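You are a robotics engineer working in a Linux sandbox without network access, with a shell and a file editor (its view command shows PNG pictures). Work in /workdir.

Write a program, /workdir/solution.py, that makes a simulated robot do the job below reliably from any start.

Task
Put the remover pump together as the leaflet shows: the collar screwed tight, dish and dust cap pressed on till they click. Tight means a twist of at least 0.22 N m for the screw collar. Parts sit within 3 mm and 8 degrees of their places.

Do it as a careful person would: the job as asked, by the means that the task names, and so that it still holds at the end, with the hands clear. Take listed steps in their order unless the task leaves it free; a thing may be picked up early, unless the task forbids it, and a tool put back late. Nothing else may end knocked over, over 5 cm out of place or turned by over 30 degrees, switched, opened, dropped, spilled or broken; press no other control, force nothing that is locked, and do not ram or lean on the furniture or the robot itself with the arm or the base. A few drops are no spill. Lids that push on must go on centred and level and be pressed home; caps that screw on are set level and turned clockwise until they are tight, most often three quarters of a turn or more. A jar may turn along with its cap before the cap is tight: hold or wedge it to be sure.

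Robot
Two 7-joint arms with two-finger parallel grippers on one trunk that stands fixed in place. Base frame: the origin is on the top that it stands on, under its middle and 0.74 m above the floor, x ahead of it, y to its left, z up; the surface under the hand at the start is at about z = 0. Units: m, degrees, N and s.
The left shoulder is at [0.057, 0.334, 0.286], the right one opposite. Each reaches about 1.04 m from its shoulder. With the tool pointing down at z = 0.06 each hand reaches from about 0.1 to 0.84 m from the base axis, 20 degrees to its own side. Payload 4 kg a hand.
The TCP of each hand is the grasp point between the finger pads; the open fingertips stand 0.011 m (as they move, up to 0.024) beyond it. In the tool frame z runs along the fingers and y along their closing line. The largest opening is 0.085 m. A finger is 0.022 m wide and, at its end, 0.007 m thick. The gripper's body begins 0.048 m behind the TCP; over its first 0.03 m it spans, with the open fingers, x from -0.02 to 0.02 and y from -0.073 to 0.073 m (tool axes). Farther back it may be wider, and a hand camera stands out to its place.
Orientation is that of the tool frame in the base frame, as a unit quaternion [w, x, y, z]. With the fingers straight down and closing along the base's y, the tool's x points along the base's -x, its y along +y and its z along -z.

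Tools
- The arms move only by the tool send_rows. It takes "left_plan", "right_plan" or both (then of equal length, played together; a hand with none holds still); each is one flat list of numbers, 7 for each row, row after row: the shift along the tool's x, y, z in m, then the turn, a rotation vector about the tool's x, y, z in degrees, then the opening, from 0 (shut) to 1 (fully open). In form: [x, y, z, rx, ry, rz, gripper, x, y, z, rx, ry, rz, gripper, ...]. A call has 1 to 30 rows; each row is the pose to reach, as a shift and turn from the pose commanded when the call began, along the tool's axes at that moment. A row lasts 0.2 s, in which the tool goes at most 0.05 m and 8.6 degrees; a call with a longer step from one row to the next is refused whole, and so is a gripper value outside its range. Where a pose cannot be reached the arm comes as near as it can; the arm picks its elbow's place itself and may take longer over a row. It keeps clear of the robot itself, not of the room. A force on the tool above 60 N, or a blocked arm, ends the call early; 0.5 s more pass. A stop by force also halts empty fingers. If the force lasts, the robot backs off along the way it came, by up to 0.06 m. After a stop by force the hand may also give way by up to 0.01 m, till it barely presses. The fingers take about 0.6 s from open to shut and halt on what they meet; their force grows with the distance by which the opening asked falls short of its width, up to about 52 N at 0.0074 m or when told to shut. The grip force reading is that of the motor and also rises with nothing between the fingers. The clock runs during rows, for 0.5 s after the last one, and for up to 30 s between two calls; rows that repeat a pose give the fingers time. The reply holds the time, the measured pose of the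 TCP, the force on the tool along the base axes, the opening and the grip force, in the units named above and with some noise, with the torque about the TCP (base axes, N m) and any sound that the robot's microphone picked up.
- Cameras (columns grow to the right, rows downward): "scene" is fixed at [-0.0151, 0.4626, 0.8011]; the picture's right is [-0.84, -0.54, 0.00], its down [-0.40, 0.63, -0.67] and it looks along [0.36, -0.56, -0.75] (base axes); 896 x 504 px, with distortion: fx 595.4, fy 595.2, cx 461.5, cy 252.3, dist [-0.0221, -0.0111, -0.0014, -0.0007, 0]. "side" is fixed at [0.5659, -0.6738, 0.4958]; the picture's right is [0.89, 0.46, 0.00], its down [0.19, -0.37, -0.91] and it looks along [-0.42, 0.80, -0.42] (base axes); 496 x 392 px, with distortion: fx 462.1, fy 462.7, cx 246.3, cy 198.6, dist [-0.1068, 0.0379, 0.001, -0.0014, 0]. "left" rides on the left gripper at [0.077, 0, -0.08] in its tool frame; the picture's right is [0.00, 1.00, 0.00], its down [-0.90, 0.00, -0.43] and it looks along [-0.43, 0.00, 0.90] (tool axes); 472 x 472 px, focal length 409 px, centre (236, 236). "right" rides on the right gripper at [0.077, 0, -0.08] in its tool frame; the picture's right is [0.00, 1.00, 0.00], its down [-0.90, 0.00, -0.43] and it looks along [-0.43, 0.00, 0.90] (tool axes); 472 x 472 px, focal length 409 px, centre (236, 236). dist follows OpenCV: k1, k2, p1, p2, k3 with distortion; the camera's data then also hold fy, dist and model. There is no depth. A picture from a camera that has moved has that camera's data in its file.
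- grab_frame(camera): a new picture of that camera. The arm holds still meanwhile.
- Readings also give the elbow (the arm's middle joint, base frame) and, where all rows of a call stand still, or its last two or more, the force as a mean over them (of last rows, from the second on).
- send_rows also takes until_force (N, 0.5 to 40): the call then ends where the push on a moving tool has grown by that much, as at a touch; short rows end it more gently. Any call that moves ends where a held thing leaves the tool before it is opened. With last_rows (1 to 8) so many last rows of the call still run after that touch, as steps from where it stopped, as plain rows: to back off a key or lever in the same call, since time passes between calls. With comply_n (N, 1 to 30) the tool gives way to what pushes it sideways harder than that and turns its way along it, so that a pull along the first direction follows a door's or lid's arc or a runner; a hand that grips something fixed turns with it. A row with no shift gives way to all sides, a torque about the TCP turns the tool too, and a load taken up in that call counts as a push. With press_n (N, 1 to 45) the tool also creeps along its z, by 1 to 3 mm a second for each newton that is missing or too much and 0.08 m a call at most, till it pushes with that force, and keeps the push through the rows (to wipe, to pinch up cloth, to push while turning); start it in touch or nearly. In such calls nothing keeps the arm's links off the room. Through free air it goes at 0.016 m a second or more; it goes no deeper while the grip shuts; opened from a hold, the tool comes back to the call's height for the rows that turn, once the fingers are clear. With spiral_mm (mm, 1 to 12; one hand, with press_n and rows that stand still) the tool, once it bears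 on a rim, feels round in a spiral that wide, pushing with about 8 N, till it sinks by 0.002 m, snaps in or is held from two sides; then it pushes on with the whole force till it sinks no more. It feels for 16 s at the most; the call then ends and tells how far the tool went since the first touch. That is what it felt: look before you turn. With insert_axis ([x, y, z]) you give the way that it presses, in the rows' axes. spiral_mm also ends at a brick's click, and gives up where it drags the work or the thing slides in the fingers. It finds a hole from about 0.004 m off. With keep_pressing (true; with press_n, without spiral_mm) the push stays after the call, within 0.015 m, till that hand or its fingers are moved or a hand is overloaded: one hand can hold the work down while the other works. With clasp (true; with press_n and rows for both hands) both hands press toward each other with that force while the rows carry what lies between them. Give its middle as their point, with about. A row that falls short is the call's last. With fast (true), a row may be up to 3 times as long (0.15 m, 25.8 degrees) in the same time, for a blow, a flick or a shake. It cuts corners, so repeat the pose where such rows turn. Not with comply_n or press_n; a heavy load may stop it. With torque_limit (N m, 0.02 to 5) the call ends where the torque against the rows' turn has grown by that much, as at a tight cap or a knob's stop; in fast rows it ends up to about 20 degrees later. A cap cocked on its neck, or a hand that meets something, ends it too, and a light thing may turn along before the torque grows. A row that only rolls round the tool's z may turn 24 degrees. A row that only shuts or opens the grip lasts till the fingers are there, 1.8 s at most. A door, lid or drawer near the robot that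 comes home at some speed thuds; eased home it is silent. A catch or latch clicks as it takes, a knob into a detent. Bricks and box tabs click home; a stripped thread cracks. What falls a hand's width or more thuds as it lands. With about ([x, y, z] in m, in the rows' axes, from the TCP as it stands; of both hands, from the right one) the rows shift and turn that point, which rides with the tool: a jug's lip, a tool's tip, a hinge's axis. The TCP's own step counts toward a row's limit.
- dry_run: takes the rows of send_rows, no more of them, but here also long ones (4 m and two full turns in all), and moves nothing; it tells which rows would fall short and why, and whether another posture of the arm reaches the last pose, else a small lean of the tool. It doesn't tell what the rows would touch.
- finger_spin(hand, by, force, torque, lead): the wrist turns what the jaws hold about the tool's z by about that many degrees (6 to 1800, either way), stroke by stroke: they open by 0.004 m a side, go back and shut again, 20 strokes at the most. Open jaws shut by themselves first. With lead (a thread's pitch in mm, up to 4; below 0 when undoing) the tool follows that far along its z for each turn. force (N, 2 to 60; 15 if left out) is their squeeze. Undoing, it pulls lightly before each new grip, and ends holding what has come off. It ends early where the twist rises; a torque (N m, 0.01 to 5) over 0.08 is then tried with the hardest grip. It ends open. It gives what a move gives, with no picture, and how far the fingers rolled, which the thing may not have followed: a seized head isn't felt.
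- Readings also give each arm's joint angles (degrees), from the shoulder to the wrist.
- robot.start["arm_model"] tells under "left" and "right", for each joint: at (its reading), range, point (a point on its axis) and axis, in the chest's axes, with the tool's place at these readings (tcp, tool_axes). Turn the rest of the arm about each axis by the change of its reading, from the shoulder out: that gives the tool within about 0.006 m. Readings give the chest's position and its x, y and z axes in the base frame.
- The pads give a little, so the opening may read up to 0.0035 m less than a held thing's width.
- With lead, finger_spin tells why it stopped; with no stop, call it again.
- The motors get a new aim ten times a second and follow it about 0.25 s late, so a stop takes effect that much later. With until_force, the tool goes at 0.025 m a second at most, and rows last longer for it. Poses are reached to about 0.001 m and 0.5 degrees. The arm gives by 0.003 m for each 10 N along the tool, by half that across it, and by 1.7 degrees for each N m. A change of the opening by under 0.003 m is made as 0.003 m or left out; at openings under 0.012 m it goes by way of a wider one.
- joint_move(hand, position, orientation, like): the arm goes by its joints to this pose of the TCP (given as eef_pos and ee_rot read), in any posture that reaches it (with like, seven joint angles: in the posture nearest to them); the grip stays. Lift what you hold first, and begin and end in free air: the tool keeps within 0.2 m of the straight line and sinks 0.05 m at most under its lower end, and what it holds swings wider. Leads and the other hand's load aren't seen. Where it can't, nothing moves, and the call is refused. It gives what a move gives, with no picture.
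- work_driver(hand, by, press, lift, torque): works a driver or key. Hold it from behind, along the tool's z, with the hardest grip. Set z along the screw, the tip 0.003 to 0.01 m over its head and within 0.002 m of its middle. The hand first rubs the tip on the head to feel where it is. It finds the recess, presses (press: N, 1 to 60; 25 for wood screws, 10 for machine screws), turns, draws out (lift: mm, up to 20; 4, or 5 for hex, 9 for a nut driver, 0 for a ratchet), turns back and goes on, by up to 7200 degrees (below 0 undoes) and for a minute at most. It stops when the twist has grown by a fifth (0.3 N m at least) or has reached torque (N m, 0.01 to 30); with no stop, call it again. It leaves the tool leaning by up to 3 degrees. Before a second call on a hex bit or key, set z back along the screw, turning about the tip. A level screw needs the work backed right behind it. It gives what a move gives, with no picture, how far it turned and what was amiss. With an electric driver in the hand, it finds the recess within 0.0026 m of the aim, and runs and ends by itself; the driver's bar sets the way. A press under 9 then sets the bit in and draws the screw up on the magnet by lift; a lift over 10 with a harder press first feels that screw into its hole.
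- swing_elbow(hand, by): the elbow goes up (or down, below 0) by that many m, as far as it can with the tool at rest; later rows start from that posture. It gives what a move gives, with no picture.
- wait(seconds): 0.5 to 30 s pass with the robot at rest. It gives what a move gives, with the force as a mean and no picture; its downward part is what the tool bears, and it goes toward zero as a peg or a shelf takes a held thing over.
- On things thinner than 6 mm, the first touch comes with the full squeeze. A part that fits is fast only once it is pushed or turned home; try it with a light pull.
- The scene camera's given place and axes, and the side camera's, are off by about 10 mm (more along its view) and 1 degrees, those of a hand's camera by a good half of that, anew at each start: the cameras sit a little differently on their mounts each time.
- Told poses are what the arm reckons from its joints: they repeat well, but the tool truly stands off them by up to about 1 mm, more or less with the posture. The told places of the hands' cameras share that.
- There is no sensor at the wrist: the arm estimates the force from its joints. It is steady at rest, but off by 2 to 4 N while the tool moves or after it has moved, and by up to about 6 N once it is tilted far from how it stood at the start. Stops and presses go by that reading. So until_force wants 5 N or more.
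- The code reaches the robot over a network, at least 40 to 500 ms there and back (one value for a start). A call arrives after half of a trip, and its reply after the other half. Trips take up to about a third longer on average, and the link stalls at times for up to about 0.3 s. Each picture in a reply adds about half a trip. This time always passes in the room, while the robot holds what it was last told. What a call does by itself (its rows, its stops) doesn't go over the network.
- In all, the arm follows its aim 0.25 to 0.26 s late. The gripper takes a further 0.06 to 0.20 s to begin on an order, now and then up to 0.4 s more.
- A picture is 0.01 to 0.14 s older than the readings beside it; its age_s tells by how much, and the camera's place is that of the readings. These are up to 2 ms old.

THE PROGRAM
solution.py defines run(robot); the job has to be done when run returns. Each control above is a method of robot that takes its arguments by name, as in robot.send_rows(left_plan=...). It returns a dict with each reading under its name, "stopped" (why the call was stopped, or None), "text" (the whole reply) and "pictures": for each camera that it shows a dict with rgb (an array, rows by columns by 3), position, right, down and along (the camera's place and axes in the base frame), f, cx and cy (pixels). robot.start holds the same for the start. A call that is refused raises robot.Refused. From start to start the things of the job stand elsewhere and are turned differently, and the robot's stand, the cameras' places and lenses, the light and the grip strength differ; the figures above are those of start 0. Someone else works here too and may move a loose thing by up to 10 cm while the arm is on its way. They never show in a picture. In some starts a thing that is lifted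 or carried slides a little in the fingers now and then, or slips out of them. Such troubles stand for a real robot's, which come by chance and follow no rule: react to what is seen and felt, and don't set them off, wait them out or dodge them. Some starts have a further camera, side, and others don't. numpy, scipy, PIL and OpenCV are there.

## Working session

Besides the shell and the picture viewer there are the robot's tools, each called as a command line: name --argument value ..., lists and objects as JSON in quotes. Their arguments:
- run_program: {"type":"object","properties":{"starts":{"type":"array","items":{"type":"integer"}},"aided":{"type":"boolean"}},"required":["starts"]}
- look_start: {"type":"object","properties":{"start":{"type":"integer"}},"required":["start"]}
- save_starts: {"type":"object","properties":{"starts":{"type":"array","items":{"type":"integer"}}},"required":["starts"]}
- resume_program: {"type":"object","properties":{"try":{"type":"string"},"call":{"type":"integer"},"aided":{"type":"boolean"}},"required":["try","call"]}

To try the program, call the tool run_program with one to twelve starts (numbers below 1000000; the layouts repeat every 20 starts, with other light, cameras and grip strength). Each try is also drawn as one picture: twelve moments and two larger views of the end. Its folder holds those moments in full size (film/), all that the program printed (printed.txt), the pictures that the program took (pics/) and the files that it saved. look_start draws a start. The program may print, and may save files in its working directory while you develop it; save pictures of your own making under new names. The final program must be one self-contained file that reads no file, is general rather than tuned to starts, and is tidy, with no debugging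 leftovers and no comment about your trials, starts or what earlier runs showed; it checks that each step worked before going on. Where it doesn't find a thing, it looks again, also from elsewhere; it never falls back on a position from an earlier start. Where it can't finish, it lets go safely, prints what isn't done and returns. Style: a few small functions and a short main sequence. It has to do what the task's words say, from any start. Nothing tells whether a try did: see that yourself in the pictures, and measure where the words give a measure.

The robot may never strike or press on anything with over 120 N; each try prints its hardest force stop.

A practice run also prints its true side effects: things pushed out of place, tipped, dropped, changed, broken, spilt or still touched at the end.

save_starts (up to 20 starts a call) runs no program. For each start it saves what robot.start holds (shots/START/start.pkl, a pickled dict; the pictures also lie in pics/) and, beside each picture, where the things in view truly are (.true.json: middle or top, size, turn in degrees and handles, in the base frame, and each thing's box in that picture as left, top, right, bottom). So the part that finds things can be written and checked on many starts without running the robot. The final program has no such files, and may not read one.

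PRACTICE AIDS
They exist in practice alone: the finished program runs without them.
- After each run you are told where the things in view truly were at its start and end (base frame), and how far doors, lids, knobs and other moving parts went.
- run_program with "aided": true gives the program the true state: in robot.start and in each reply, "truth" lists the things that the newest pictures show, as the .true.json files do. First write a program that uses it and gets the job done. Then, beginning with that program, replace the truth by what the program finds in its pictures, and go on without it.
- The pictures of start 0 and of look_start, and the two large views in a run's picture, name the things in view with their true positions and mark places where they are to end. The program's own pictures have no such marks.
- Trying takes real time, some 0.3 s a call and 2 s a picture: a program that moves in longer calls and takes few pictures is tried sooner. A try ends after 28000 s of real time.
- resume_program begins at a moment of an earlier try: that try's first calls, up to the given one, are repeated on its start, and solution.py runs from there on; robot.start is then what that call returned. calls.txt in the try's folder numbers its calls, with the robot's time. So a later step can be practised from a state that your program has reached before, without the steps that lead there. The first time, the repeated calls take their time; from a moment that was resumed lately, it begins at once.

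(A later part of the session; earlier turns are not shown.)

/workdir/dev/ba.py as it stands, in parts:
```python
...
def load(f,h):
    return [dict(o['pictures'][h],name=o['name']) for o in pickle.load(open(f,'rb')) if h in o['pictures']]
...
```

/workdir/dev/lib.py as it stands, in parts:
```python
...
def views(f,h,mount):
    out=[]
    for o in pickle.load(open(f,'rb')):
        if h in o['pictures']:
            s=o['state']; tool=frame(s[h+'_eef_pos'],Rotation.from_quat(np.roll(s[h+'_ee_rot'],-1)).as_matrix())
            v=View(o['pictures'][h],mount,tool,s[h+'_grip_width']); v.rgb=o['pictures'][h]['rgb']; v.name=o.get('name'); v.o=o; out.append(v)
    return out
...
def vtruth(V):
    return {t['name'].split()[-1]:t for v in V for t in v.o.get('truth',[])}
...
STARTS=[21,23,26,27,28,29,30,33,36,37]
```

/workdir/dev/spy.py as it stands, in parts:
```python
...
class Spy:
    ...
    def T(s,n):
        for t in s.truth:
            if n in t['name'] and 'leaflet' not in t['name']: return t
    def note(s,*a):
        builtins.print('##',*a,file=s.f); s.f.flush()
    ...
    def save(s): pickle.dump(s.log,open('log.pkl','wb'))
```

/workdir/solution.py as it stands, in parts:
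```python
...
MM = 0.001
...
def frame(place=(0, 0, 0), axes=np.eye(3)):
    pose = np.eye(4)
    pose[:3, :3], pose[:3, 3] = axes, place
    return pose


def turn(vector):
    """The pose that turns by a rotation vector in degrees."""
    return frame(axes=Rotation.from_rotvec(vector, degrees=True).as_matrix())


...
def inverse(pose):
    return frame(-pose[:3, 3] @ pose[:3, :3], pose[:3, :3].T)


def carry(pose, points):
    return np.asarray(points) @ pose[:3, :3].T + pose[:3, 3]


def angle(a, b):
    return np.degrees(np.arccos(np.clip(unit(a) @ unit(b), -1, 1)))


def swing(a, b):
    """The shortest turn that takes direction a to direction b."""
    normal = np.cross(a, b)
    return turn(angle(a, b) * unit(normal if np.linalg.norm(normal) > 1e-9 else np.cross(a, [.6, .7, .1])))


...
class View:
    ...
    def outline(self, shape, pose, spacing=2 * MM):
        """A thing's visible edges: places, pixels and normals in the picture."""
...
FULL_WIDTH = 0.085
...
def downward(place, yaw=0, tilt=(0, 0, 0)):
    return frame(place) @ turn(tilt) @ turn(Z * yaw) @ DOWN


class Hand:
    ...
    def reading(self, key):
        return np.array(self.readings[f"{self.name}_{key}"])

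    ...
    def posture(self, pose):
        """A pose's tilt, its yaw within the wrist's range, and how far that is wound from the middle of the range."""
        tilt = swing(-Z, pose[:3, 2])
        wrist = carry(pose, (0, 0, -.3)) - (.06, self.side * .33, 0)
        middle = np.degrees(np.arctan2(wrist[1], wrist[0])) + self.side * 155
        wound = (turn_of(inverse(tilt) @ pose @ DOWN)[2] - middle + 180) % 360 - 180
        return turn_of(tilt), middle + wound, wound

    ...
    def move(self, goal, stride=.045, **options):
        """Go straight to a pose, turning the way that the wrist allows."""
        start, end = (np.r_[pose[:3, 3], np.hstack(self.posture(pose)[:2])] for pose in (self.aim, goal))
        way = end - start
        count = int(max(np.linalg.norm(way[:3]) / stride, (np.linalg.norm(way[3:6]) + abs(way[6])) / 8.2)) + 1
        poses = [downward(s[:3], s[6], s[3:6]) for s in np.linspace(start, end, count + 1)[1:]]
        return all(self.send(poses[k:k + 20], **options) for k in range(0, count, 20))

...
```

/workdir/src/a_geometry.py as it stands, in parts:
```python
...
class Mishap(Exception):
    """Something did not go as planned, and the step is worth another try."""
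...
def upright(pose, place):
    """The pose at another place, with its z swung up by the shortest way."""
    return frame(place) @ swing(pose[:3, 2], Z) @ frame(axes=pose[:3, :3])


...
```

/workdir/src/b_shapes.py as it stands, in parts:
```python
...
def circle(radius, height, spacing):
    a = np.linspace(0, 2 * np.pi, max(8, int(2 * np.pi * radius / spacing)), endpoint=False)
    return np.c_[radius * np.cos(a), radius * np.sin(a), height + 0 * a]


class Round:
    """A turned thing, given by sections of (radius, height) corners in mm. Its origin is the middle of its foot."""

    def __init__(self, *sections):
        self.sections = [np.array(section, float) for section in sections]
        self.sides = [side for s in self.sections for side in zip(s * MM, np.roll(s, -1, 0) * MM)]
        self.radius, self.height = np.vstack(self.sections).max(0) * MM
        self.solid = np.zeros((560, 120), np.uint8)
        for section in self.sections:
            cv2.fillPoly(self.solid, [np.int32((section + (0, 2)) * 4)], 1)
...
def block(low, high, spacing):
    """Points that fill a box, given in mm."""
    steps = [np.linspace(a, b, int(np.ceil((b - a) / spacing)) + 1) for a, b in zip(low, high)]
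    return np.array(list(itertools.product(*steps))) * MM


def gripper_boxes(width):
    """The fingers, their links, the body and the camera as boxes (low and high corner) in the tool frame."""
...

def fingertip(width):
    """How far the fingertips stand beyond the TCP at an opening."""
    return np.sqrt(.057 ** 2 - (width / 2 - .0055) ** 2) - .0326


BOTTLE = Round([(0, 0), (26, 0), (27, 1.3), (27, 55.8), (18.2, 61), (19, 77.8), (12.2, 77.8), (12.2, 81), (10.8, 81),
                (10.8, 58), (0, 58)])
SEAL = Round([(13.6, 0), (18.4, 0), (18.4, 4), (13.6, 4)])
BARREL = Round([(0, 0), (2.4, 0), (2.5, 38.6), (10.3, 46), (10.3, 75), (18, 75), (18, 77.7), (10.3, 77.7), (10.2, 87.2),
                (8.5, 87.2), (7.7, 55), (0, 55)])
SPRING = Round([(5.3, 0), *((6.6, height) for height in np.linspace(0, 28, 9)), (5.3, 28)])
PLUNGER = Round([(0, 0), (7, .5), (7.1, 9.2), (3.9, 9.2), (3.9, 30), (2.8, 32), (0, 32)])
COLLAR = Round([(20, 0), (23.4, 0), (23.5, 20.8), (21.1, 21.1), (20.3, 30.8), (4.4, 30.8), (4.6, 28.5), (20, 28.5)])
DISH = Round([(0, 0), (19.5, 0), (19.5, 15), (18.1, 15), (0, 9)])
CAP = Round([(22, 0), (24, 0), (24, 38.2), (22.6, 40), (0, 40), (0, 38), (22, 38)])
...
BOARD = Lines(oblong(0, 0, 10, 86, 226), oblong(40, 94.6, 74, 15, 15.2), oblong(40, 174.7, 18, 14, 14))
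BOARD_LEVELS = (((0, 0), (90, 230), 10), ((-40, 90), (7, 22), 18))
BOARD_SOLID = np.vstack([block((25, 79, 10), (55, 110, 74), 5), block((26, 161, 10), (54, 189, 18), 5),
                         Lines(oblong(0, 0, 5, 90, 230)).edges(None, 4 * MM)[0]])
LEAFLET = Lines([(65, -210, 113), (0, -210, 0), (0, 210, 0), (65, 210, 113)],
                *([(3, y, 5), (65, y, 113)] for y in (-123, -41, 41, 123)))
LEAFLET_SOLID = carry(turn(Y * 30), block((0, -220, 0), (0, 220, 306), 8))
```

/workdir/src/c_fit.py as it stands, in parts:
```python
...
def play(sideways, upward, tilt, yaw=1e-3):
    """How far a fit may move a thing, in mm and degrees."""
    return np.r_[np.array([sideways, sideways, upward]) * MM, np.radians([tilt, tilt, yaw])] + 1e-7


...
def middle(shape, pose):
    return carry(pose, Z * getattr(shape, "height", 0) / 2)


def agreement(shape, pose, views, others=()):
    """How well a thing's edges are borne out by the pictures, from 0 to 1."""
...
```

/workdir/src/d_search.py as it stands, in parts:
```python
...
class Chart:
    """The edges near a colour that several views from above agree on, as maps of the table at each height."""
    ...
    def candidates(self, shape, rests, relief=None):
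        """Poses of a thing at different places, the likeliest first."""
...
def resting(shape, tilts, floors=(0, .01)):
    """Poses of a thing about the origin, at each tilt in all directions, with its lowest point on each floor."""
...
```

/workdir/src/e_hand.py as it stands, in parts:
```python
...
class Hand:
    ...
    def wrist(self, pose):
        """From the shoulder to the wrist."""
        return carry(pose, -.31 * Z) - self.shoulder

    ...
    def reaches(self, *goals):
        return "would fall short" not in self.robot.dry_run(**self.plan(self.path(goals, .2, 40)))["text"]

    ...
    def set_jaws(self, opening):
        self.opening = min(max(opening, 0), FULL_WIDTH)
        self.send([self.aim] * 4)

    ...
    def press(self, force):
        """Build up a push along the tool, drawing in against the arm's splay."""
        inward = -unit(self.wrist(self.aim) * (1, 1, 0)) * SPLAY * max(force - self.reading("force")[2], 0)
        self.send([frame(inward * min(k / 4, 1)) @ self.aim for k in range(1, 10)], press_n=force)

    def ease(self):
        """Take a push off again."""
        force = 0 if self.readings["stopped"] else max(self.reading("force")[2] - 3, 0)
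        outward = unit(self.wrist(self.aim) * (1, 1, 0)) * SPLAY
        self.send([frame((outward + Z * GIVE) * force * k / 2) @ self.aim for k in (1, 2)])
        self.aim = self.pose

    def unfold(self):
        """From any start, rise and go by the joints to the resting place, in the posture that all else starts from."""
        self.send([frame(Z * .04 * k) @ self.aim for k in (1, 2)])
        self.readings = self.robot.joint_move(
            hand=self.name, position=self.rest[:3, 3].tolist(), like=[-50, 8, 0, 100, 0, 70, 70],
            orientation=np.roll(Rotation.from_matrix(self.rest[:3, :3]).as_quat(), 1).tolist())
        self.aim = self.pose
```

```bash
cd /workdir && python3 - <<'EOF'
s=open('/workdir/src/b_shapes.py').read()
s=s.replace('''def fingertip(width):''','''def gripper_points(width):
    boxes = gripper_boxes(width)[:, None]
    return (boxes[..., 0, :] + block((0, 0, 0), (5, 5, 5), 1) / 5 / MM * (boxes[..., 1, :] - boxes[..., 0, :])).reshape(-1, 3)


def gaps(tool, width, points):
    """How far each of the gripper's boxes stays from the points."""
    boxes, local = np.float32(gripper_boxes(width)), np.float32(carry(inverse(tool), points))
    outside = np.maximum(np.maximum(boxes[:, :1] - local, local - boxes[:, 1:]), 0)
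    return np.sqrt(np.einsum("bpk,bpk->bp", outside, outside).min(1, initial=1))


def fingertip(width):''')
open('/workdir/src/b_shapes.py','w').write(s)
EOF
cat > src/f_scene.py <<'EOF'


# ---------------------------------------------------------------- the scene

# A way to hold a part, in mm and degrees: the pitch of the tool (0 from the top, 90 from the side, 180 from the foot),
# the height of the pads on the part, its width there, how far the fingertips reach past, and the offset from its axis.
Grip = namedtuple("Grip", "pitch height width depth offset", defaults=(5, 0))
Option = namedtuple("Option", "cost hand tool opening grip held", defaults=(None, None))

CLOSE_UP = (16, 8, 5, 3, 2, 2, 1.5)
MARGINS = np.array([7, 9, 12, 14] * 2 + [20] * 3) * MM


class Thing:
    """Something on the table. Its pose is None while that is unknown; sure is the agreement that proves it."""

    def __init__(self, name, shape, rests, colour=plain, sure=.3, solid=None):
        self.name, self.shape, self.rests, self.colour, self.sure, self.solid = name, shape, rests, colour, sure, solid
        self.pose = None

    def points(self):
        return carry(self.pose, self.shape.skin if self.solid is None else self.solid)

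    def freedom(self, pose):
        """How far a fit may move it: what stands flat stays flat."""
        if self.solid is not None:
            return play(6, 0, 0, 2)
        return play(4, .3, 0) if abs(pose[2, 2]) > .99999 else play(4, 2, 6, 6)


class Part(Thing):
    """Heights are those of its foot over the bottle's foot: where it lands, where it is home, and where it is now."""

    def __init__(self, name, shape, colour, rests, grips, lands, seat, squeeze=4, slack=12, push=0, finish=None, sure=.3):
        super().__init__(name, shape, rests, colour, sure)
        self.grips, self.push, self.finish = grips, push, finish
        self.lands, self.seat, self.squeeze, self.slack = np.array([lands, seat, squeeze, slack]) * MM
        self.height, self.fast = None, finish is None

    def is_home(self):
        return self.fast and self.height is not None and abs(self.height - self.seat) < 1.5 * MM


class Scene:
    """What is known of the table, and how the hands move over it."""

    def __init__(self, robot, parts):
        self.hands, self.parts, self.surveys = (Hand(robot, "left"), Hand(robot, "right")), parts, 0
        self.hand = None
        headings = [turn(Z * yaw) for yaw in np.arange(-30, 31, 1.5)]
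        self.board = Thing("work board", BOARD, headings, solid=BOARD_SOLID)
        self.leaflet = Thing("leaflet", LEAFLET, headings, solid=LEAFLET_SOLID, sure=.25)
        self.bottle = Thing("bottle", BOTTLE, resting(BOTTLE, [0]), green)

    def floor(self, points):
        """The height of the table, the board or the bar under each point."""
        local, height = (points[..., :2] - self.board.pose[:2, 3]) @ self.board.pose[:2, :2] / MM, 0
        for centre, half, level in BOARD_LEVELS:
            height = np.where((np.abs(local - centre) < half).all(-1), level * MM, height)
        return height

    def things(self):
        """All that stands by itself, the easiest to tell apart first."""
        loose = [part for part in self.parts if part.height is None and all(hand.load is not part for hand in self.hands)]
        return [self.board, self.bottle, self.leaflet, *sorted(loose, key=lambda part: (part.colour is plain, -len(part.shape.skin)))]

    def known(self, *but):
        return [thing for thing in self.things() if thing.pose is not None and thing not in but]

    def obstacles(self, *but):
        return np.vstack([thing.points() for thing in self.known(*but)])

    def stack(self, but=None):
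        """The shape of the bottle with the parts that are on it."""
        return Round(*BOTTLE.sections, *(section + (0, part.height / MM) for part in self.parts
                                         if part.height is not None and part is not but for section in part.shape.sections))

    # -- seeing

    def measure(self, thing, views, reaches=CLOSE_UP):
        """Refine a thing's pose, or forget it if the pictures don't bear it out."""
        pose = fit([(thing.shape, thing.pose, thing.freedom(thing.pose))], views, reaches)[0]
        others = [(other.shape, other.pose) for other in self.known(thing)]
        thing.pose = pose if agreement(thing.shape, pose, views, others) > thing.sure else None
        return thing.pose is not None

    def search(self, thing, views):
        """Find a thing anywhere that is not taken up by the others."""
        chart = Chart([view for view in views if view.pose[2, 2] < -.98], thing.colour, 1.3 if thing.solid is None else 3)
        relief = chart.relief(self.floor, self.obstacles()) if thing.solid is None else None
        poses = chart.candidates(thing.shape, thing.rests, relief)
        if thing is self.leaflet:
            poses = (pose for pose in poses if (inverse(self.board.pose) @ pose)[0, 3] > .11)
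        poses = [fit([(thing.shape, pose, thing.freedom(pose))], views)[0] for pose in itertools.islice(poses, 5)]
        others = [(other.shape, other.pose) for other in self.known()]
        merits = [(distinctness if thing.solid is None else agreement)(thing.shape, pose, views, others) for pose in poses]
        thing.pose = poses[np.argmax(merits)] if max(merits, default=0) > thing.sure else None

    def calibrate(self, hand, views):
        """Correct a camera's mount, so that its views of the board and the bottle agree with each other."""
        board = next(Chart(views[:3], plain, 3).candidates(BOARD, self.board.rests))
        hand.mount[:] = np.eye(4)
        self.board.pose = fit([(BOARD, board, play(10, 0, 0, 3))], views, (30, 14, 6, 4, 3, 2, 2), hand.mount)[0]

    def overhead(self, hand, spots):
        """Pictures straight down, from spots given for the left hand."""
        self.use(hand)
        views = []
        for x, y in spots:
            self.travel(hand, downward([x, hand.side * y, .265], hand.side * 90, X * hand.side * -25.5))
            views.append(hand.look())
        return views

    def survey(self):
        """Look the table over with both hands, each time from other spots, and bring all poses up to date."""
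        shift, first, seen = np.array([(0, 0), (-.04, -.05), (.06, -.03), (0, .05)][self.surveys % 4]), not self.surveys, {}
        self.surveys += 1
        for hand in self.hands:
            hand.set_jaws(FULL_WIDTH)
            seen[hand] = self.overhead(hand, np.array([(.31, .37), (.34, .24), (.30, .11)]) + shift)
            for x, yaw in ((.27, 0), (.34, 180)) if first else ():
                hand.go(downward([x, hand.side * .05, .2], hand.side * yaw))
                seen[hand].append(hand.look())
            if first:
                self.calibrate(hand, seen[hand])
        self.update(sum(seen.values(), []))
        for hand in self.hands if first else ():
            fit([(thing.shape, thing.pose, thing.freedom(thing.pose)) for thing in self.known()], seen[hand], mount=hand.mount)

    def update(self, views):
        for thing in self.known():
            self.measure(thing, views, (6, 4, 3, 2, 1.5))
        for thing in self.things():
            if thing.pose is None:
                self.search(thing, views)
            if self.board.pose is None:
                raise Mishap("the work board is not to be seen")

    # -- moving

    def route(self, hand, goal):
        """The way to a goal, with the fingers and their load passing over everything."""
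        hang = np.linalg.norm(carry(hand.held, hand.load.shape.skin), axis=1).max() if hand.load else 0
        height = max(.16, self.bottle.shape.height + .03 + max(hang, .025))
        return [frame(Z * max(height - pose[2, 3], 0)) @ pose for pose in (hand.aim, goal)] + [goal]

    def travel(self, hand, goal):
        hand.go(*self.route(hand, goal))

    def use(self, hand):
        """Give the table to one hand, or to none."""
        if self.hand not in (None, hand):
            self.travel(self.hand, self.hand.rest)
        self.hand = hand

    def best(self, options, obstacles, back):
        """The option with the most room and the least strain that its arm can reach, coming in along the tool."""
        def cost(option):
            hand, tool = option.hand, option.tool
            near = obstacles[np.linalg.norm(obstacles - carry(tool, -.08 * Z), axis=1) < .17]
            crowding = (np.maximum(3 - 3 * gaps(tool, option.opening, near) / MARGINS, 0) ** 3).sum()
            return option.cost + crowding + hand.strain(tool) + hand.strain(tool @ frame(-Z * back)) / 2
        ranked = sorted(options, key=cost)
        for option in ranked[:40:3]:
            if option.hand.reaches(*self.route(option.hand, option.tool @ frame(-Z * back)), option.tool):
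                return option
        raise Mishap("no hand can reach there")
EOF
cat > src/g_steps.py <<'EOF'


# ---------------------------------------------------------------- taking a part

def grasps(part, hand, grips):
    """The ways in which a hand could take a part where it is now."""
    axis = part.pose[:3, 2]
    pose = frame(part.pose[:3, 3]) @ turn(Z * np.degrees(np.arctan2(axis[1], axis[0]))) @ turn(Y * angle(axis, Z))
    ends = [pose, pose @ frame(Z * part.shape.height) @ turn(Y * 180)] if part.shape in (SEAL, SPRING) else [pose]
    for grip, lean, shy, sign in itertools.product(grips, (0, -12, 12, -24, 24), (0, 2.5), (1, -1)):
        pads = frame(np.array([0, grip.offset, grip.height]) * MM) @ turn(Y * (180 + sign * grip.pitch + lean))
        held = inverse(pads @ frame(Z * ((grip.depth - shy) * MM - fingertip(grip.width * MM))))
        opening = grip.width * MM + part.slack
        if (sign > 0 or grip.pitch == 90) and gaps(inverse(held), opening, part.shape.skin).min() > .6 * MM:
            for end, roll in itertools.product(ends, range(0, 360, 15)):
                cost = abs(lean) / 10 + shy + (6 if grip.pitch else 0)
                yield Option(cost, hand, end @ turn(Z * roll) @ inverse(held), opening, grip, held)


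def take(scene, part, option, back):
    """Come in along the tool, correcting the grasp by two looks, and close the fingers on the part."""
    hand, hover, views = option.hand, option.tool @ frame(-Z * back), []
    hand.opening, grasp = option.opening, inverse(part.pose) @ option.tool
    scene.travel(hand, hover)
    try:
        for distance in (.045, 0):
            views.append(hand.look())
            if not scene.measure(part, views):
                raise Mishap(f"the {part.name} is not where it was")
            goal = part.pose @ grasp @ frame(-Z * distance)
            hand.move(goal, stride=5 * MM, until_force=9)
            if np.linalg.norm(hand.pose[:3, 3] - goal[:3, 3]) > 3 * MM:
                raise Mishap(f"something is in the way to the {part.name}")
        hand.set_jaws(option.grip.width * MM - part.squeeze)
        if abs(hand.width - option.grip.width * MM) > 2.5 * MM:
            hand.set_jaws(option.opening)
            part.pose = None
            raise Mishap(f"the fingers missed the {part.name}")
    except Mishap:
        hand.move(hover)
        raise
    held = inverse(hand.pose) @ part.pose @ grasp @ option.held
    held[1, 3] = option.held[1, 3]
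    hand.load, hand.grip = part, option.grip
    hand.held = frame(held[:3, 3]) @ swing(held[:3, 2], held[:3, 2] * (1, 0, 1)) @ frame(axes=held[:3, :3])


def pick(scene, part):
    """Take a part off the table with the hand that suits it best."""
    def clears_floor(option):
        tips = carry(option.tool, np.vstack([gripper_points(width)[:1728:5] for width in (option.opening, option.grip.width * MM)]))
        return (tips[:, 2] - scene.floor(tips)).min() > 0
    options = [option._replace(cost=option.cost + (angle(option.tool[:3, 2], -Z) / 25) ** 2 + .5 * (hand is not scene.hand))
               for hand in scene.hands for option in grasps(part, hand, part.grips)
               if option.tool[2, 2] < -.78 and hand.strain(option.tool) < 20 and clears_floor(option)]
    option = scene.best(options, scene.obstacles(part), .13)
    scene.use(option.hand)
    take(scene, part, option, .13)


def hand_over(scene, part):
    """Hold the part out with its top towards the other hand, which takes it from there."""
    giver, taker = scene.hands[::scene.hand.side]
    pitch, options = angle(giver.held[:3, 2], -Z), []
    for x, z, bearing, share in itertools.product((.3, .37), (.2, .28), range(60, 121, 15), (.45, .55)):
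        towards = turn(Z * taker.side * bearing) @ turn(Y * pitch * share)
        for roll in (0, 180):
            tool = frame([x, 0, z]) @ towards @ turn(Z * roll) @ frame(axes=giver.held[:3, :3].T)
            if tool[1, 2] * taker.side > 0 and tool[2, 2] < .3:
                far = frame([x, 0, z]) @ towards @ turn(Y * 180) @ frame(-Z * .06)
                strain = min(taker.strain(far @ turn(Z * yaw)) for yaw in (0, 180))
                options.append(Option(strain + 8 * z, giver, tool, giver.width))
    scene.travel(giver, scene.best(options, scene.obstacles(), 0).tool)
    part.pose = giver.pose @ giver.held
    obstacles = np.vstack([scene.obstacles(), carry(giver.pose, gripper_points(giver.width))])
    try:
        take(scene, part, scene.best(list(grasps(part, taker, part.grips[:1])), obstacles, .09), .09)
    except Mishap:
        scene.travel(taker, taker.rest)
        raise
    giver.load = None
    giver.set_jaws(giver.width + .02)
    giver.go(giver.aim @ frame(-Z * .07))
    scene.use(taker)


def fetch(scene, part):
    """Get the part into a hand that holds it from its top."""
    if scene.hand.load is not part:
        if part.pose is None:
            raise Mishap(f"the {part.name} is not to be seen")
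        pick(scene, part)
    if scene.hand.grip.pitch:
        hand_over(scene, part)


# ---------------------------------------------------------------- putting it on the bottle

def sight(scene, part, pose, freedom, views):
    """Measure the bottle and a part on or over it in the same pictures. Gives the part's pose and its agreement."""
    bottle, stack = scene.bottle, scene.stack(but=part)
    bottle.pose, pose = fit([(stack, bottle.pose, play(3, .3, 0)), (part.shape, pose, freedom)], views, CLOSE_UP)
    if agreement(stack, bottle.pose, views, [(part.shape, pose)]) < bottle.sure:
        bottle.pose = None
        raise Mishap("the bottle is not where it was")
    return pose, agreement(part.shape, pose, views, [(stack, bottle.pose)])


def over_bottle(scene, height):
    """The tool pose that holds the load upright at a height on the bottle's axis."""
    hand = scene.hand
    return upright(hand.aim @ hand.held, carry(scene.bottle.pose, Z * height)) @ inverse(hand.held)


def line_up(scene, part):
    """Carry the held part to just above the bottle and centre it there by sight."""
    hand, entry, centre = scene.hand, scene.bottle.shape.height + 8 * MM, scene.bottle.pose[:3, 3]
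    options = [Option(0, hand, frame(centre) @ turn(Z * yaw) @ frame(-centre) @ over_bottle(scene, entry), hand.width)
               for yaw in range(0, 360, 15)]
    scene.travel(hand, scene.best(options, scene.obstacles(scene.bottle), 0).tool)
    for _ in range(4):
        pose, seen = sight(scene, part, hand.pose @ hand.held, play(1.5, 1.5, 3), [hand.look()])
        if seen < part.sure:
            raise Mishap(f"the {part.name} has shifted in the fingers")
        hand.held = inverse(hand.pose) @ pose
        goal = over_bottle(scene, entry)
        miss = np.linalg.norm((goal - hand.pose)[:2, 3]) / MM + angle(pose[:3, 2], Z) / 2
        hand.go(goal)
        if miss < 1.5:
            break


def set_on(scene, part):
    """Lower the held part till it lands, press it if it clicks on, and let go."""
    hand, above = scene.hand, scene.hand.aim
    hand.move(over_bottle(scene, part.lands - 6 * MM), stride=2.5 * MM, until_force=5)
    if (hand.pose @ hand.held - scene.bottle.pose)[2, 3] > part.lands + 2.5 * MM:
        hand.go(above)
        raise Mishap(f"the {part.name} did not go in")
    hand.load, hand.snapped, part.height = None, False, part.lands
    if part.push:
        hand.press(part.push)
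        hand.ease()
        part.fast |= hand.snapped
    hand.set_jaws(hand.width + part.slack)


def tips_over_bottle(scene, height, opening, yaw=None):
    """The pose of the upright tool with its fingertips at a height on the bottle's axis."""
    yaw = scene.hand.posture(scene.hand.aim)[1] if yaw is None else yaw
    return downward(carry(scene.bottle.pose, Z * (height + fingertip(opening))), yaw)


def locate_on_bottle(scene, part, heights, views):
    """Note how high the part sits. One that is askew or gone counts as loose again."""
    pose, seen = max((sight(scene, part, scene.bottle.pose @ frame(Z * height), play(1, 2, 3), views) for height in heights),
                     key=lambda found: found[1])
    place = carry(inverse(scene.bottle.pose), pose[:3, 3])
    level = np.hypot(*place[:2]) < 2.5 * MM and angle(pose[:3, 2], Z) < 6 and place[2] < part.lands + 3 * MM
    part.pose, part.height = pose if seen > part.sure else None, place[2] if seen > part.sure and level else None
    scene.bottle.shape = scene.stack()
    if part.height is None:
        raise Mishap(f"the {part.name} does not sit on the bottle")


def inspect(scene, part):
    """Look at the part on the bottle from the side and from above."""
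    hand, views = scene.hand, []
    above = tips_over_bottle(scene, max(scene.stack().height, part.lands + part.shape.height) + .02, hand.opening)
    hand.go(frame(Z * (above - hand.aim)[2, 3]) @ hand.aim)
    hand.opening = max(hand.opening, .05)
    for goal in (above, above @ frame(-X * .06)):
        hand.go(goal)
        views.append(hand.look())
    locate_on_bottle(scene, part, {part.height, part.seat}, views)


def push_home(scene, part):
    """Press on the part's rim with both fingertips."""
    hand = scene.hand
    hand.opening, hand.snapped = 2 * part.shape.radius - 9 * MM, False
    top = part.height + part.shape.height
    hand.go(tips_over_bottle(scene, top + .02, hand.opening))
    hand.move(tips_over_bottle(scene, top - 5 * MM, hand.opening), stride=2.5 * MM, until_force=5)
    for force in (25, 45):
        if not hand.snapped:
            hand.press(force)
    hand.ease()
    part.fast = True


def screw_tight(scene, part):
    """Turn the collar down stroke by stroke, then tighten it while a hard push keeps the bottle from turning."""
    hand, pitch = scene.hand, 3 * MM
    hand.opening = .062
    for _ in range(10):
        _, yaw, wound = hand.posture(hand.aim)
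        hand.go(tips_over_bottle(scene, part.height + .0218, .041))
        hand.roll(wound - 125, 20)
        locate_on_bottle(scene, part, [part.height], [hand.look()])
        hand.go(tips_over_bottle(scene, part.height + .0218, .041))
        hand.set_jaws(.03)
        left = (part.height - part.seat) / pitch * 360
        if left > 140:
            hand.press(20)
            hand.roll(min(left - 70, 250), 15, press_n=20)
            part.height -= min(left - 70, 250) / 360 * pitch
        else:
            part.fast = tighten(hand)
        hand.ease()
        hand.set_jaws(.062)
        if part.fast:
            return


def tighten(hand):
    """Turn on in short steps till the twist has been high twice running."""
    hand.press(44)
    idle, high = hand.reading("moment")[2], 0
    for _ in range(8):
        hand.roll(30, 5, press_n=44, torque_limit=.45)
        tripped = "torque" in str(hand.readings["stopped"])
        high = high + 1 if tripped or hand.reading("moment")[2] - idle > .32 else 0
        if high == 2:
            return True
        if tripped:
            hand.press(44)
    return False
EOF
cat > src/z_main.py <<'EOF'


# ---------------------------------------------------------------- the job

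def pump_parts():
    """The parts in the leaflet's order."""
    return [
        Part("seal", SEAL, dark, resting(SEAL, [0], (0, .01, .018)) + resting(SEAL, [18]), [Grip(0, 5.5, 10, 5, 13.2)],
             lands=80, seat=78, squeeze=3, slack=8, finish=push_home),
        Part("barrel", BARREL, plain, resting(BARREL, [68, 77, 86, 94]), [Grip(0, 84, 20), Grip(90, 60, 20, 8)], lands=7, seat=7),
        Part("spring", SPRING, plain, resting(SPRING, [0, 90]), [Grip(0, 23, 13.3), Grip(90, 4, 13.3)], lands=83.5, seat=56, sure=.12),
        Part("plunger", PLUNGER, blue, resting(PLUNGER, [0, 97]), [Grip(0, 25, 8), Grip(90, 4.6, 14.2, 4.5)], lands=84, seat=84),
        Part("collar", COLLAR, pink, resting(COLLAR, [0, 18, 90, 180]), [Grip(0, 13, 47), Grip(90, 5, 47, 8), Grip(180, 7, 47)],
             lands=75.5, seat=66.5, squeeze=8, finish=screw_tight),
        Part("dish", DISH, plain, resting(DISH, [0, 22, 180]), [Grip(0, 10, 39), Grip(180, 4, 39)],
             lands=109.5, seat=107.5, squeeze=8, push=24, finish=push_home),
        Part("cap", CAP, plain, resting(CAP, [0, 16, 90, 180]), [Grip(0, 27, 48), Grip(90, 6, 48, 8), Grip(180, 10, 48)],
             lands=89, seat=87, squeeze=8, push=24, finish=push_home),
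    ]


def recover(scene):
    """Find out afresh how things stand. A hand with a load only looks for the bottle."""
    hand, bottle = scene.hand, scene.bottle
    if hand is None or hand.load is None:
        scene.survey()
    elif bottle.pose is None:
        scene.search(bottle, scene.overhead(hand, [(.3, .15), (.33, .03), (.3, -.09)]))
    if bottle.pose is None:
        raise Mishap("the bottle is not to be seen")


def fit_part(scene, part):
    """Put one part in its place and check it there, trying again after a mishap."""
    unsure = not scene.surveys
    for _ in range(10):
        try:
            if unsure:
                recover(scene)
                unsure = False
            if part.height is None:
                fetch(scene, part)
                line_up(scene, part)
                set_on(scene, part)
            elif part.finish:
                part.finish(scene, part)
            inspect(scene, part)
            if part.is_home():
                return True
        except Mishap as mishap:
            print(f"{part.name}: {mishap}")
            unsure = True
    return False


def run(robot):
    scene = Scene(robot, pump_parts())
    for hand in scene.hands:
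        hand.unfold()
    done = list(itertools.takewhile(lambda part: fit_part(scene, part), scene.parts))
    scene.use(None)
    left = [part.name for part in scene.parts if part not in done]
    print("Not done: " + ", ".join(left) if left else "The pump is assembled.")
EOF
cat > dev/hook.py <<'EOF'


# ---- development only
import os, traceback
_run, _fit, _agreement, _sight, _best = run, fit, agreement, sight, Scene.best
DEV = {}
def _names(sh):
    for n, s in dict(board=BOARD, leaflet=LEAFLET, seal=SEAL, barrel=BARREL, spring=SPRING, plunger=PLUNGER, collar=COLLAR, dish=DISH, cap=CAP).items():
        if s is sh: return n
    return 'bottle'
def _err(sh, p):
    n = _names(sh); r = DEV['r']
    t = r.truth and n not in ('board', 'leaflet') and r.T(n)
    if not t: return ''
    c = middle(BOTTLE if n == 'bottle' else sh, p)
    return f" err={np.round((c - t['centre']) * 1e3, 1).tolist()} true_tilt={t['tilt']}"
def _draw(views, things, tag):
    ims = []
    for v in views[-2:]:
        im = cv2.resize(v.rgb[..., ::-1], None, fx=1.5, fy=1.5, interpolation=cv2.INTER_CUBIC)
        for k, (sh, pose) in enumerate(things):
            for p in v.outline(sh, pose, things[:k] + things[k + 1:])[1]:
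                cv2.circle(im, tuple(int(x) for x in ((p + .5) * 1.5 - .5) * 16), 12, (0, 0, 255) if k == 0 else (0, 255, 255), -1, cv2.LINE_AA, 4)
        cv2.putText(im, f'{v.n} {tag}', (3, 18), 0, .6, (255, 0, 255), 2); ims.append(im)
    cv2.imwrite(f'o{views[-1].n:03d}_{tag}.jpg', np.hstack(ims))
def fit(things, views, *a, **k):
    out = _fit(things, views, *a, **k); who = sys._getframe(1).f_code.co_name
    if who in ('measure', 'sight'):
        placed = [(t[0], p) for t, p in zip(things, out)]
        for i, (sh, p) in enumerate(placed):
            DEV['r'].note(who, _names(sh), np.round(p[:3, 3] * 1e3, 1).tolist(), 'tilt %.1f' % angle(p[:3, 2], Z), 'moved', np.round((p - things[i][1])[:3, 3] * 1e3, 1).tolist(), 'agr %.2f' % _agreement(sh, p, views, placed[:i] + placed[i + 1:]), _err(sh, p))
        if len(views) <= 2:
            _draw(views, placed, _names(placed[-1][0]))
            DEV['fits'].append(dict(who=who, views=[v.n for v in views], mount=views[-1].mount.copy(), things=[(_names(t[0]), getattr(t[0], 'sections', None), t[1], t[2], p) for t, p in zip(things, out)]))
    return out
_look = Hand.look
def look(self):
    v = _look(self); v.rgb = DEV['r'].log[-1]['pictures'][self.name]['rgb']; v.n = DEV['r'].n; return v
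Hand.look = look
_search = Scene.search
def search(self, thing, views):
    t = time.process_time(); _search(self, thing, views)
    DEV['r'].note('search', thing.name, '%.1fs' % (time.process_time() - t), *(('NOT FOUND',) if thing.pose is None else (np.round(thing.pose[:3, 3] * 1e3, 1).tolist(), 'tilt %.0f' % angle(thing.pose[:3, 2], Z), 'agr %.2f' % _agreement(thing.shape, thing.pose, views), _err(thing.shape, thing.pose))))
Scene.search = search
def best(self, options, obstacles, back):
    t = time.process_time(); o = _best(self, options, obstacles, back); h = o.hand
    DEV['r'].note('best', sys._getframe(1).f_code.co_name, len(options), h.name, 'cost %.1f strain %.1f' % (o.cost, h.strain(o.tool)), 'span %.2f' % np.linalg.norm(h.wrist(o.tool)), np.round(np.hstack(h.posture(o.tool))).tolist(), 'gaps', np.round(np.minimum(gaps(o.tool, o.opening, obstacles), .099) * 1e3).astype(int).tolist(), o.grip and o.grip.pitch, '%.1fs' % (time.process_time() - t))
    return o
Scene.best = best
_print = print
def print(*a):
    DEV['r'].note('PRINT', *a); _print(f"[{DEV['r'].n}]", *a)
_init = Scene.__init__
def init(self, *a):
    _init(self, *a); DEV['scene'] = self
Scene.__init__ = init
def run(robot):
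    DEV['r'] = r = Spy(robot); DEV['fits'] = []
    try: _run(r)
    except Exception: _print(traceback.format_exc()[-900:])
    finally:
        r.save(); pickle.dump(dict(fits=DEV['fits'], mounts={h.name: h.mount for h in DEV['scene'].hands}), open('fits.pkl', 'wb'))
EOF
cat > dev/build.sh <<'EOF'
#!/bin/bash
cd /workdir
if [ "$1" = final ]; then cat src/[a-z]_*.py > solution.py; else cat src/[a-z]_*.py dev/spy.py dev/hook.py $1 > solution.py; fi
python3 -c "compile(open('solution.py').read(),'s','exec')" && wc -l solution.py
EOF
chmod +x dev/build.sh; dev/build.sh
cat > dev/t8.py <<'EOF'
exec(open('dev/lib.py').read()); exec(open('src/z_main.py').read())
class Fake:
    def __init__(s): s.start=pickle.load(open('shots/0/start.pkl','rb'))
    def dry_run(s,**k): return {'text':''}
cal=pickle.load(open('dev/cal.pkl','rb'))
def surveyed(s):
    sc=Scene(Fake(),pump_parts()); seen={}
    for h in sc.hands:
        h.aim=h.rest
        seen[h]=views(f'runs/022_start{s}/log.pkl',h.name,h.mount); sc.calibrate(h,seen[h])
    A=sum(seen.values(),[]); m0=[h.mount.copy() for h in sc.hands]; t0=time.time(); sc.update(A); t1=time.time()
    for h in sc.hands: fit([(t.shape,t.pose,t.freedom(t.pose)) for t in sc.known()],seen[h],mount=h.mount)
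    print(s,'%.0fs %.0fs'%(t1-t0,time.time()-t1),[((h.mount-m)[:3,3]*1e3,(h.mount-cal[s,h.name][0])[:3,3]*1e3) for h,m in zip(sc.hands,m0)])
    return sc,A
if __name__=='__main__':
  for s in STARTS[int(sys.argv[1])::2]:
    sc,A=surveyed(s); T=vtruth(A); out=[]
    for t in sc.things():
        if t.pose is None: out.append(t.name+' NONE'); continue
        n=t.name.split()[-1]; c=carry(t.pose,X*.096) if n=='leaflet' else middle(t.shape,t.pose); e=(c-T[n]['centre'])*1e3
        out.append('%s %.1f/%.2f'%(n,np.linalg.norm(e[:2] if t.solid is not None else e),(distinctness if t.solid is None else agreement)(t.shape,t.pose,A,[(o.shape,o.pose) for o in sc.known(t)])))
    print('   ',' '.join(out))
    pickle.dump(([h.mount for h in sc.hands],[t.pose for t in sc.things()]),open(f'dev/sc{s}.pkl','wb'))
EOF
(python3 dev/t8.py 0 > /tmp/o0 2>&1 & python3 dev/t8.py 1 > /tmp/o1 2>&1; wait); cat /tmp/o0 /tmp/o1
```

```text
1094 solution.py
21 23s 4s [(array([ -2.26, -10.7 ,  -4.06]), array([-0.3 ,  0.82, -0.08])), (array([ 0.35, -1.04,  0.22]), array([ 0.48, -1.04,  0.22]))]
    board 0.3/0.85 bottle 1.8/0.50 leaflet 1.9/0.68 collar 1.2/0.66 seal 0.7/0.73 plunger 0.8/0.48 cap 0.6/0.75 barrel 2.2/0.46 dish 0.9/0.76 spring 220.5/0.46
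26 24s 6s [(array([0.23, 0.  , 0.04]), array([ 0.14,  0.59, -0.14])), (array([-3.87, -5.82, -2.56]), array([-0.67,  1.08, -0.74]))]
    board 4.3/0.61 bottle 0.2/0.68 leaflet 2.6/0.62 collar 0.6/0.70 seal 0.5/0.79 plunger 0.2/0.59 cap 3.9/0.30 barrel 0.6/0.58 dish 1.2/0.68 spring 242.3/0.39
28 24s 3s [(array([ 2.95, -4.92, -0.62]), array([-0.05,  0.02, -0.13])), (array([ 0.81, -1.25, -0.01]), array([-0.26,  0.14, -0.03]))]
    board 0.6/0.77 bottle 2.4/0.42 leaflet 1.2/0.51 collar 1.5/0.73 seal 2.8/0.46 plunger 2.1/0.16 cap 0.9/0.68 barrel 1.9/0.33 dish 1.4/0.66 spring 394.3/0.35
30 24s 4s [(array([ 1.65, -8.24, -3.78]), array([0.29, 0.39, 0.01])), (array([ 0.14, -1.39,  0.37]), array([-0.01, -0.03, -0.04]))]
    board 0.5/0.79 bottle 0.9/0.65 leaflet 1.6/0.55 collar 1.6/0.74 seal 0.6/0.72 plunger 0.9/0.34 cap 1.3/0.67 barrel 1.1/0.57 dish 1.5/0.53 spring 1.0/0.33
36 23s 5s [(array([ 0.38, -0.1 ,  0.18]), array([ 0.47,  0.76, -0.08])), (array([ 2.18, -8.94, -4.16]), array([-0.9 ,  2.27, -0.28]))]
    board 0.8/0.81 bottle 1.0/0.62 leaflet 2.2/0.74 collar 0.9/0.63 seal 0.5/0.73 plunger 1.4/0.48 cap 1.5/0.63 barrel 2.5/0.45 dish 0.7/0.76 spring 301.6/0.44
23 24s 4s [(array([-2.03, -2.66,  0.14]), array([-0.06,  0.18, -0.02])), (array([ 1.38, -9.77, -4.31]), array([-0.93,  0.44,  0.06]))]
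    board 1.6/0.79 bottle 2.7/0.42 leaflet 0.4/0.68 collar 2.1/0.62 seal 2.8/0.51 plunger 1.7/0.26 cap 1.9/0.62 barrel 4.1/0.39 dish 2.4/0.61 spring 236.6/0.35
27 24s 7s [(array([ 0.66, -2.55, -1.37]), array([0.2 , 0.6 , 5.12])), (array([ 1.07, -2.23,  0.54]), array([-0.43,  0.42, -0.02]))]
    board 3.2/0.68 bottle 1.0/0.66 leaflet 1.1/0.74 collar 0.8/0.69 seal 4.7/0.50 plunger 0.8/0.52 cap 0.5/0.66 barrel 6.3/0.48 dish 3.3/0.61 spring 1.6/0.33
29 24s 3s [(array([ 0.12, -1.16,  0.17]), array([-0.16, 11.98,  5.59])), (array([ 2.28, -0.15, -0.05]), array([-1.41,  0.38, -0.85]))]
    board 1.3/0.75 bottle 0.6/0.51 leaflet 2.5/0.68 collar 1.0/0.66 seal 1.7/0.62 plunger NONE cap 1.6/0.67 barrel 1.5/0.47 dish 1.1/0.56 spring 0.8/0.34
33 24s 4s [(array([ 0.31, -0.79,  0.09]), array([0.06, 0.01, 0.02])), (array([ 2.47,  4.12, -3.31]), array([-1.09,  1.22,  1.79]))]
    board 4.5/0.63 bottle 2.7/0.48 leaflet 2.0/0.60 collar 5.4/0.53 seal 0.9/0.71 plunger 1.2/0.55 cap 2.0/0.61 barrel 1.1/0.59 dish 3.5/0.58 spring 248.1/0.33
37 24s 5s [(array([-0.27, -0.74,  0.13]), array([ 0.08,  0.31, -0.11])), (array([-0.84, -0.97,  0.27]), array([-0.08,  0.12,  0.29]))]
    board 0.6/0.86 bottle 0.8/0.69 leaflet 1.5/0.67 collar 1.1/0.71 seal 0.6/0.73 plunger 0.6/0.61 cap 1.7/0.68 barrel 0.7/0.59 dish 2.0/0.56 spring 430.7/0.15
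```

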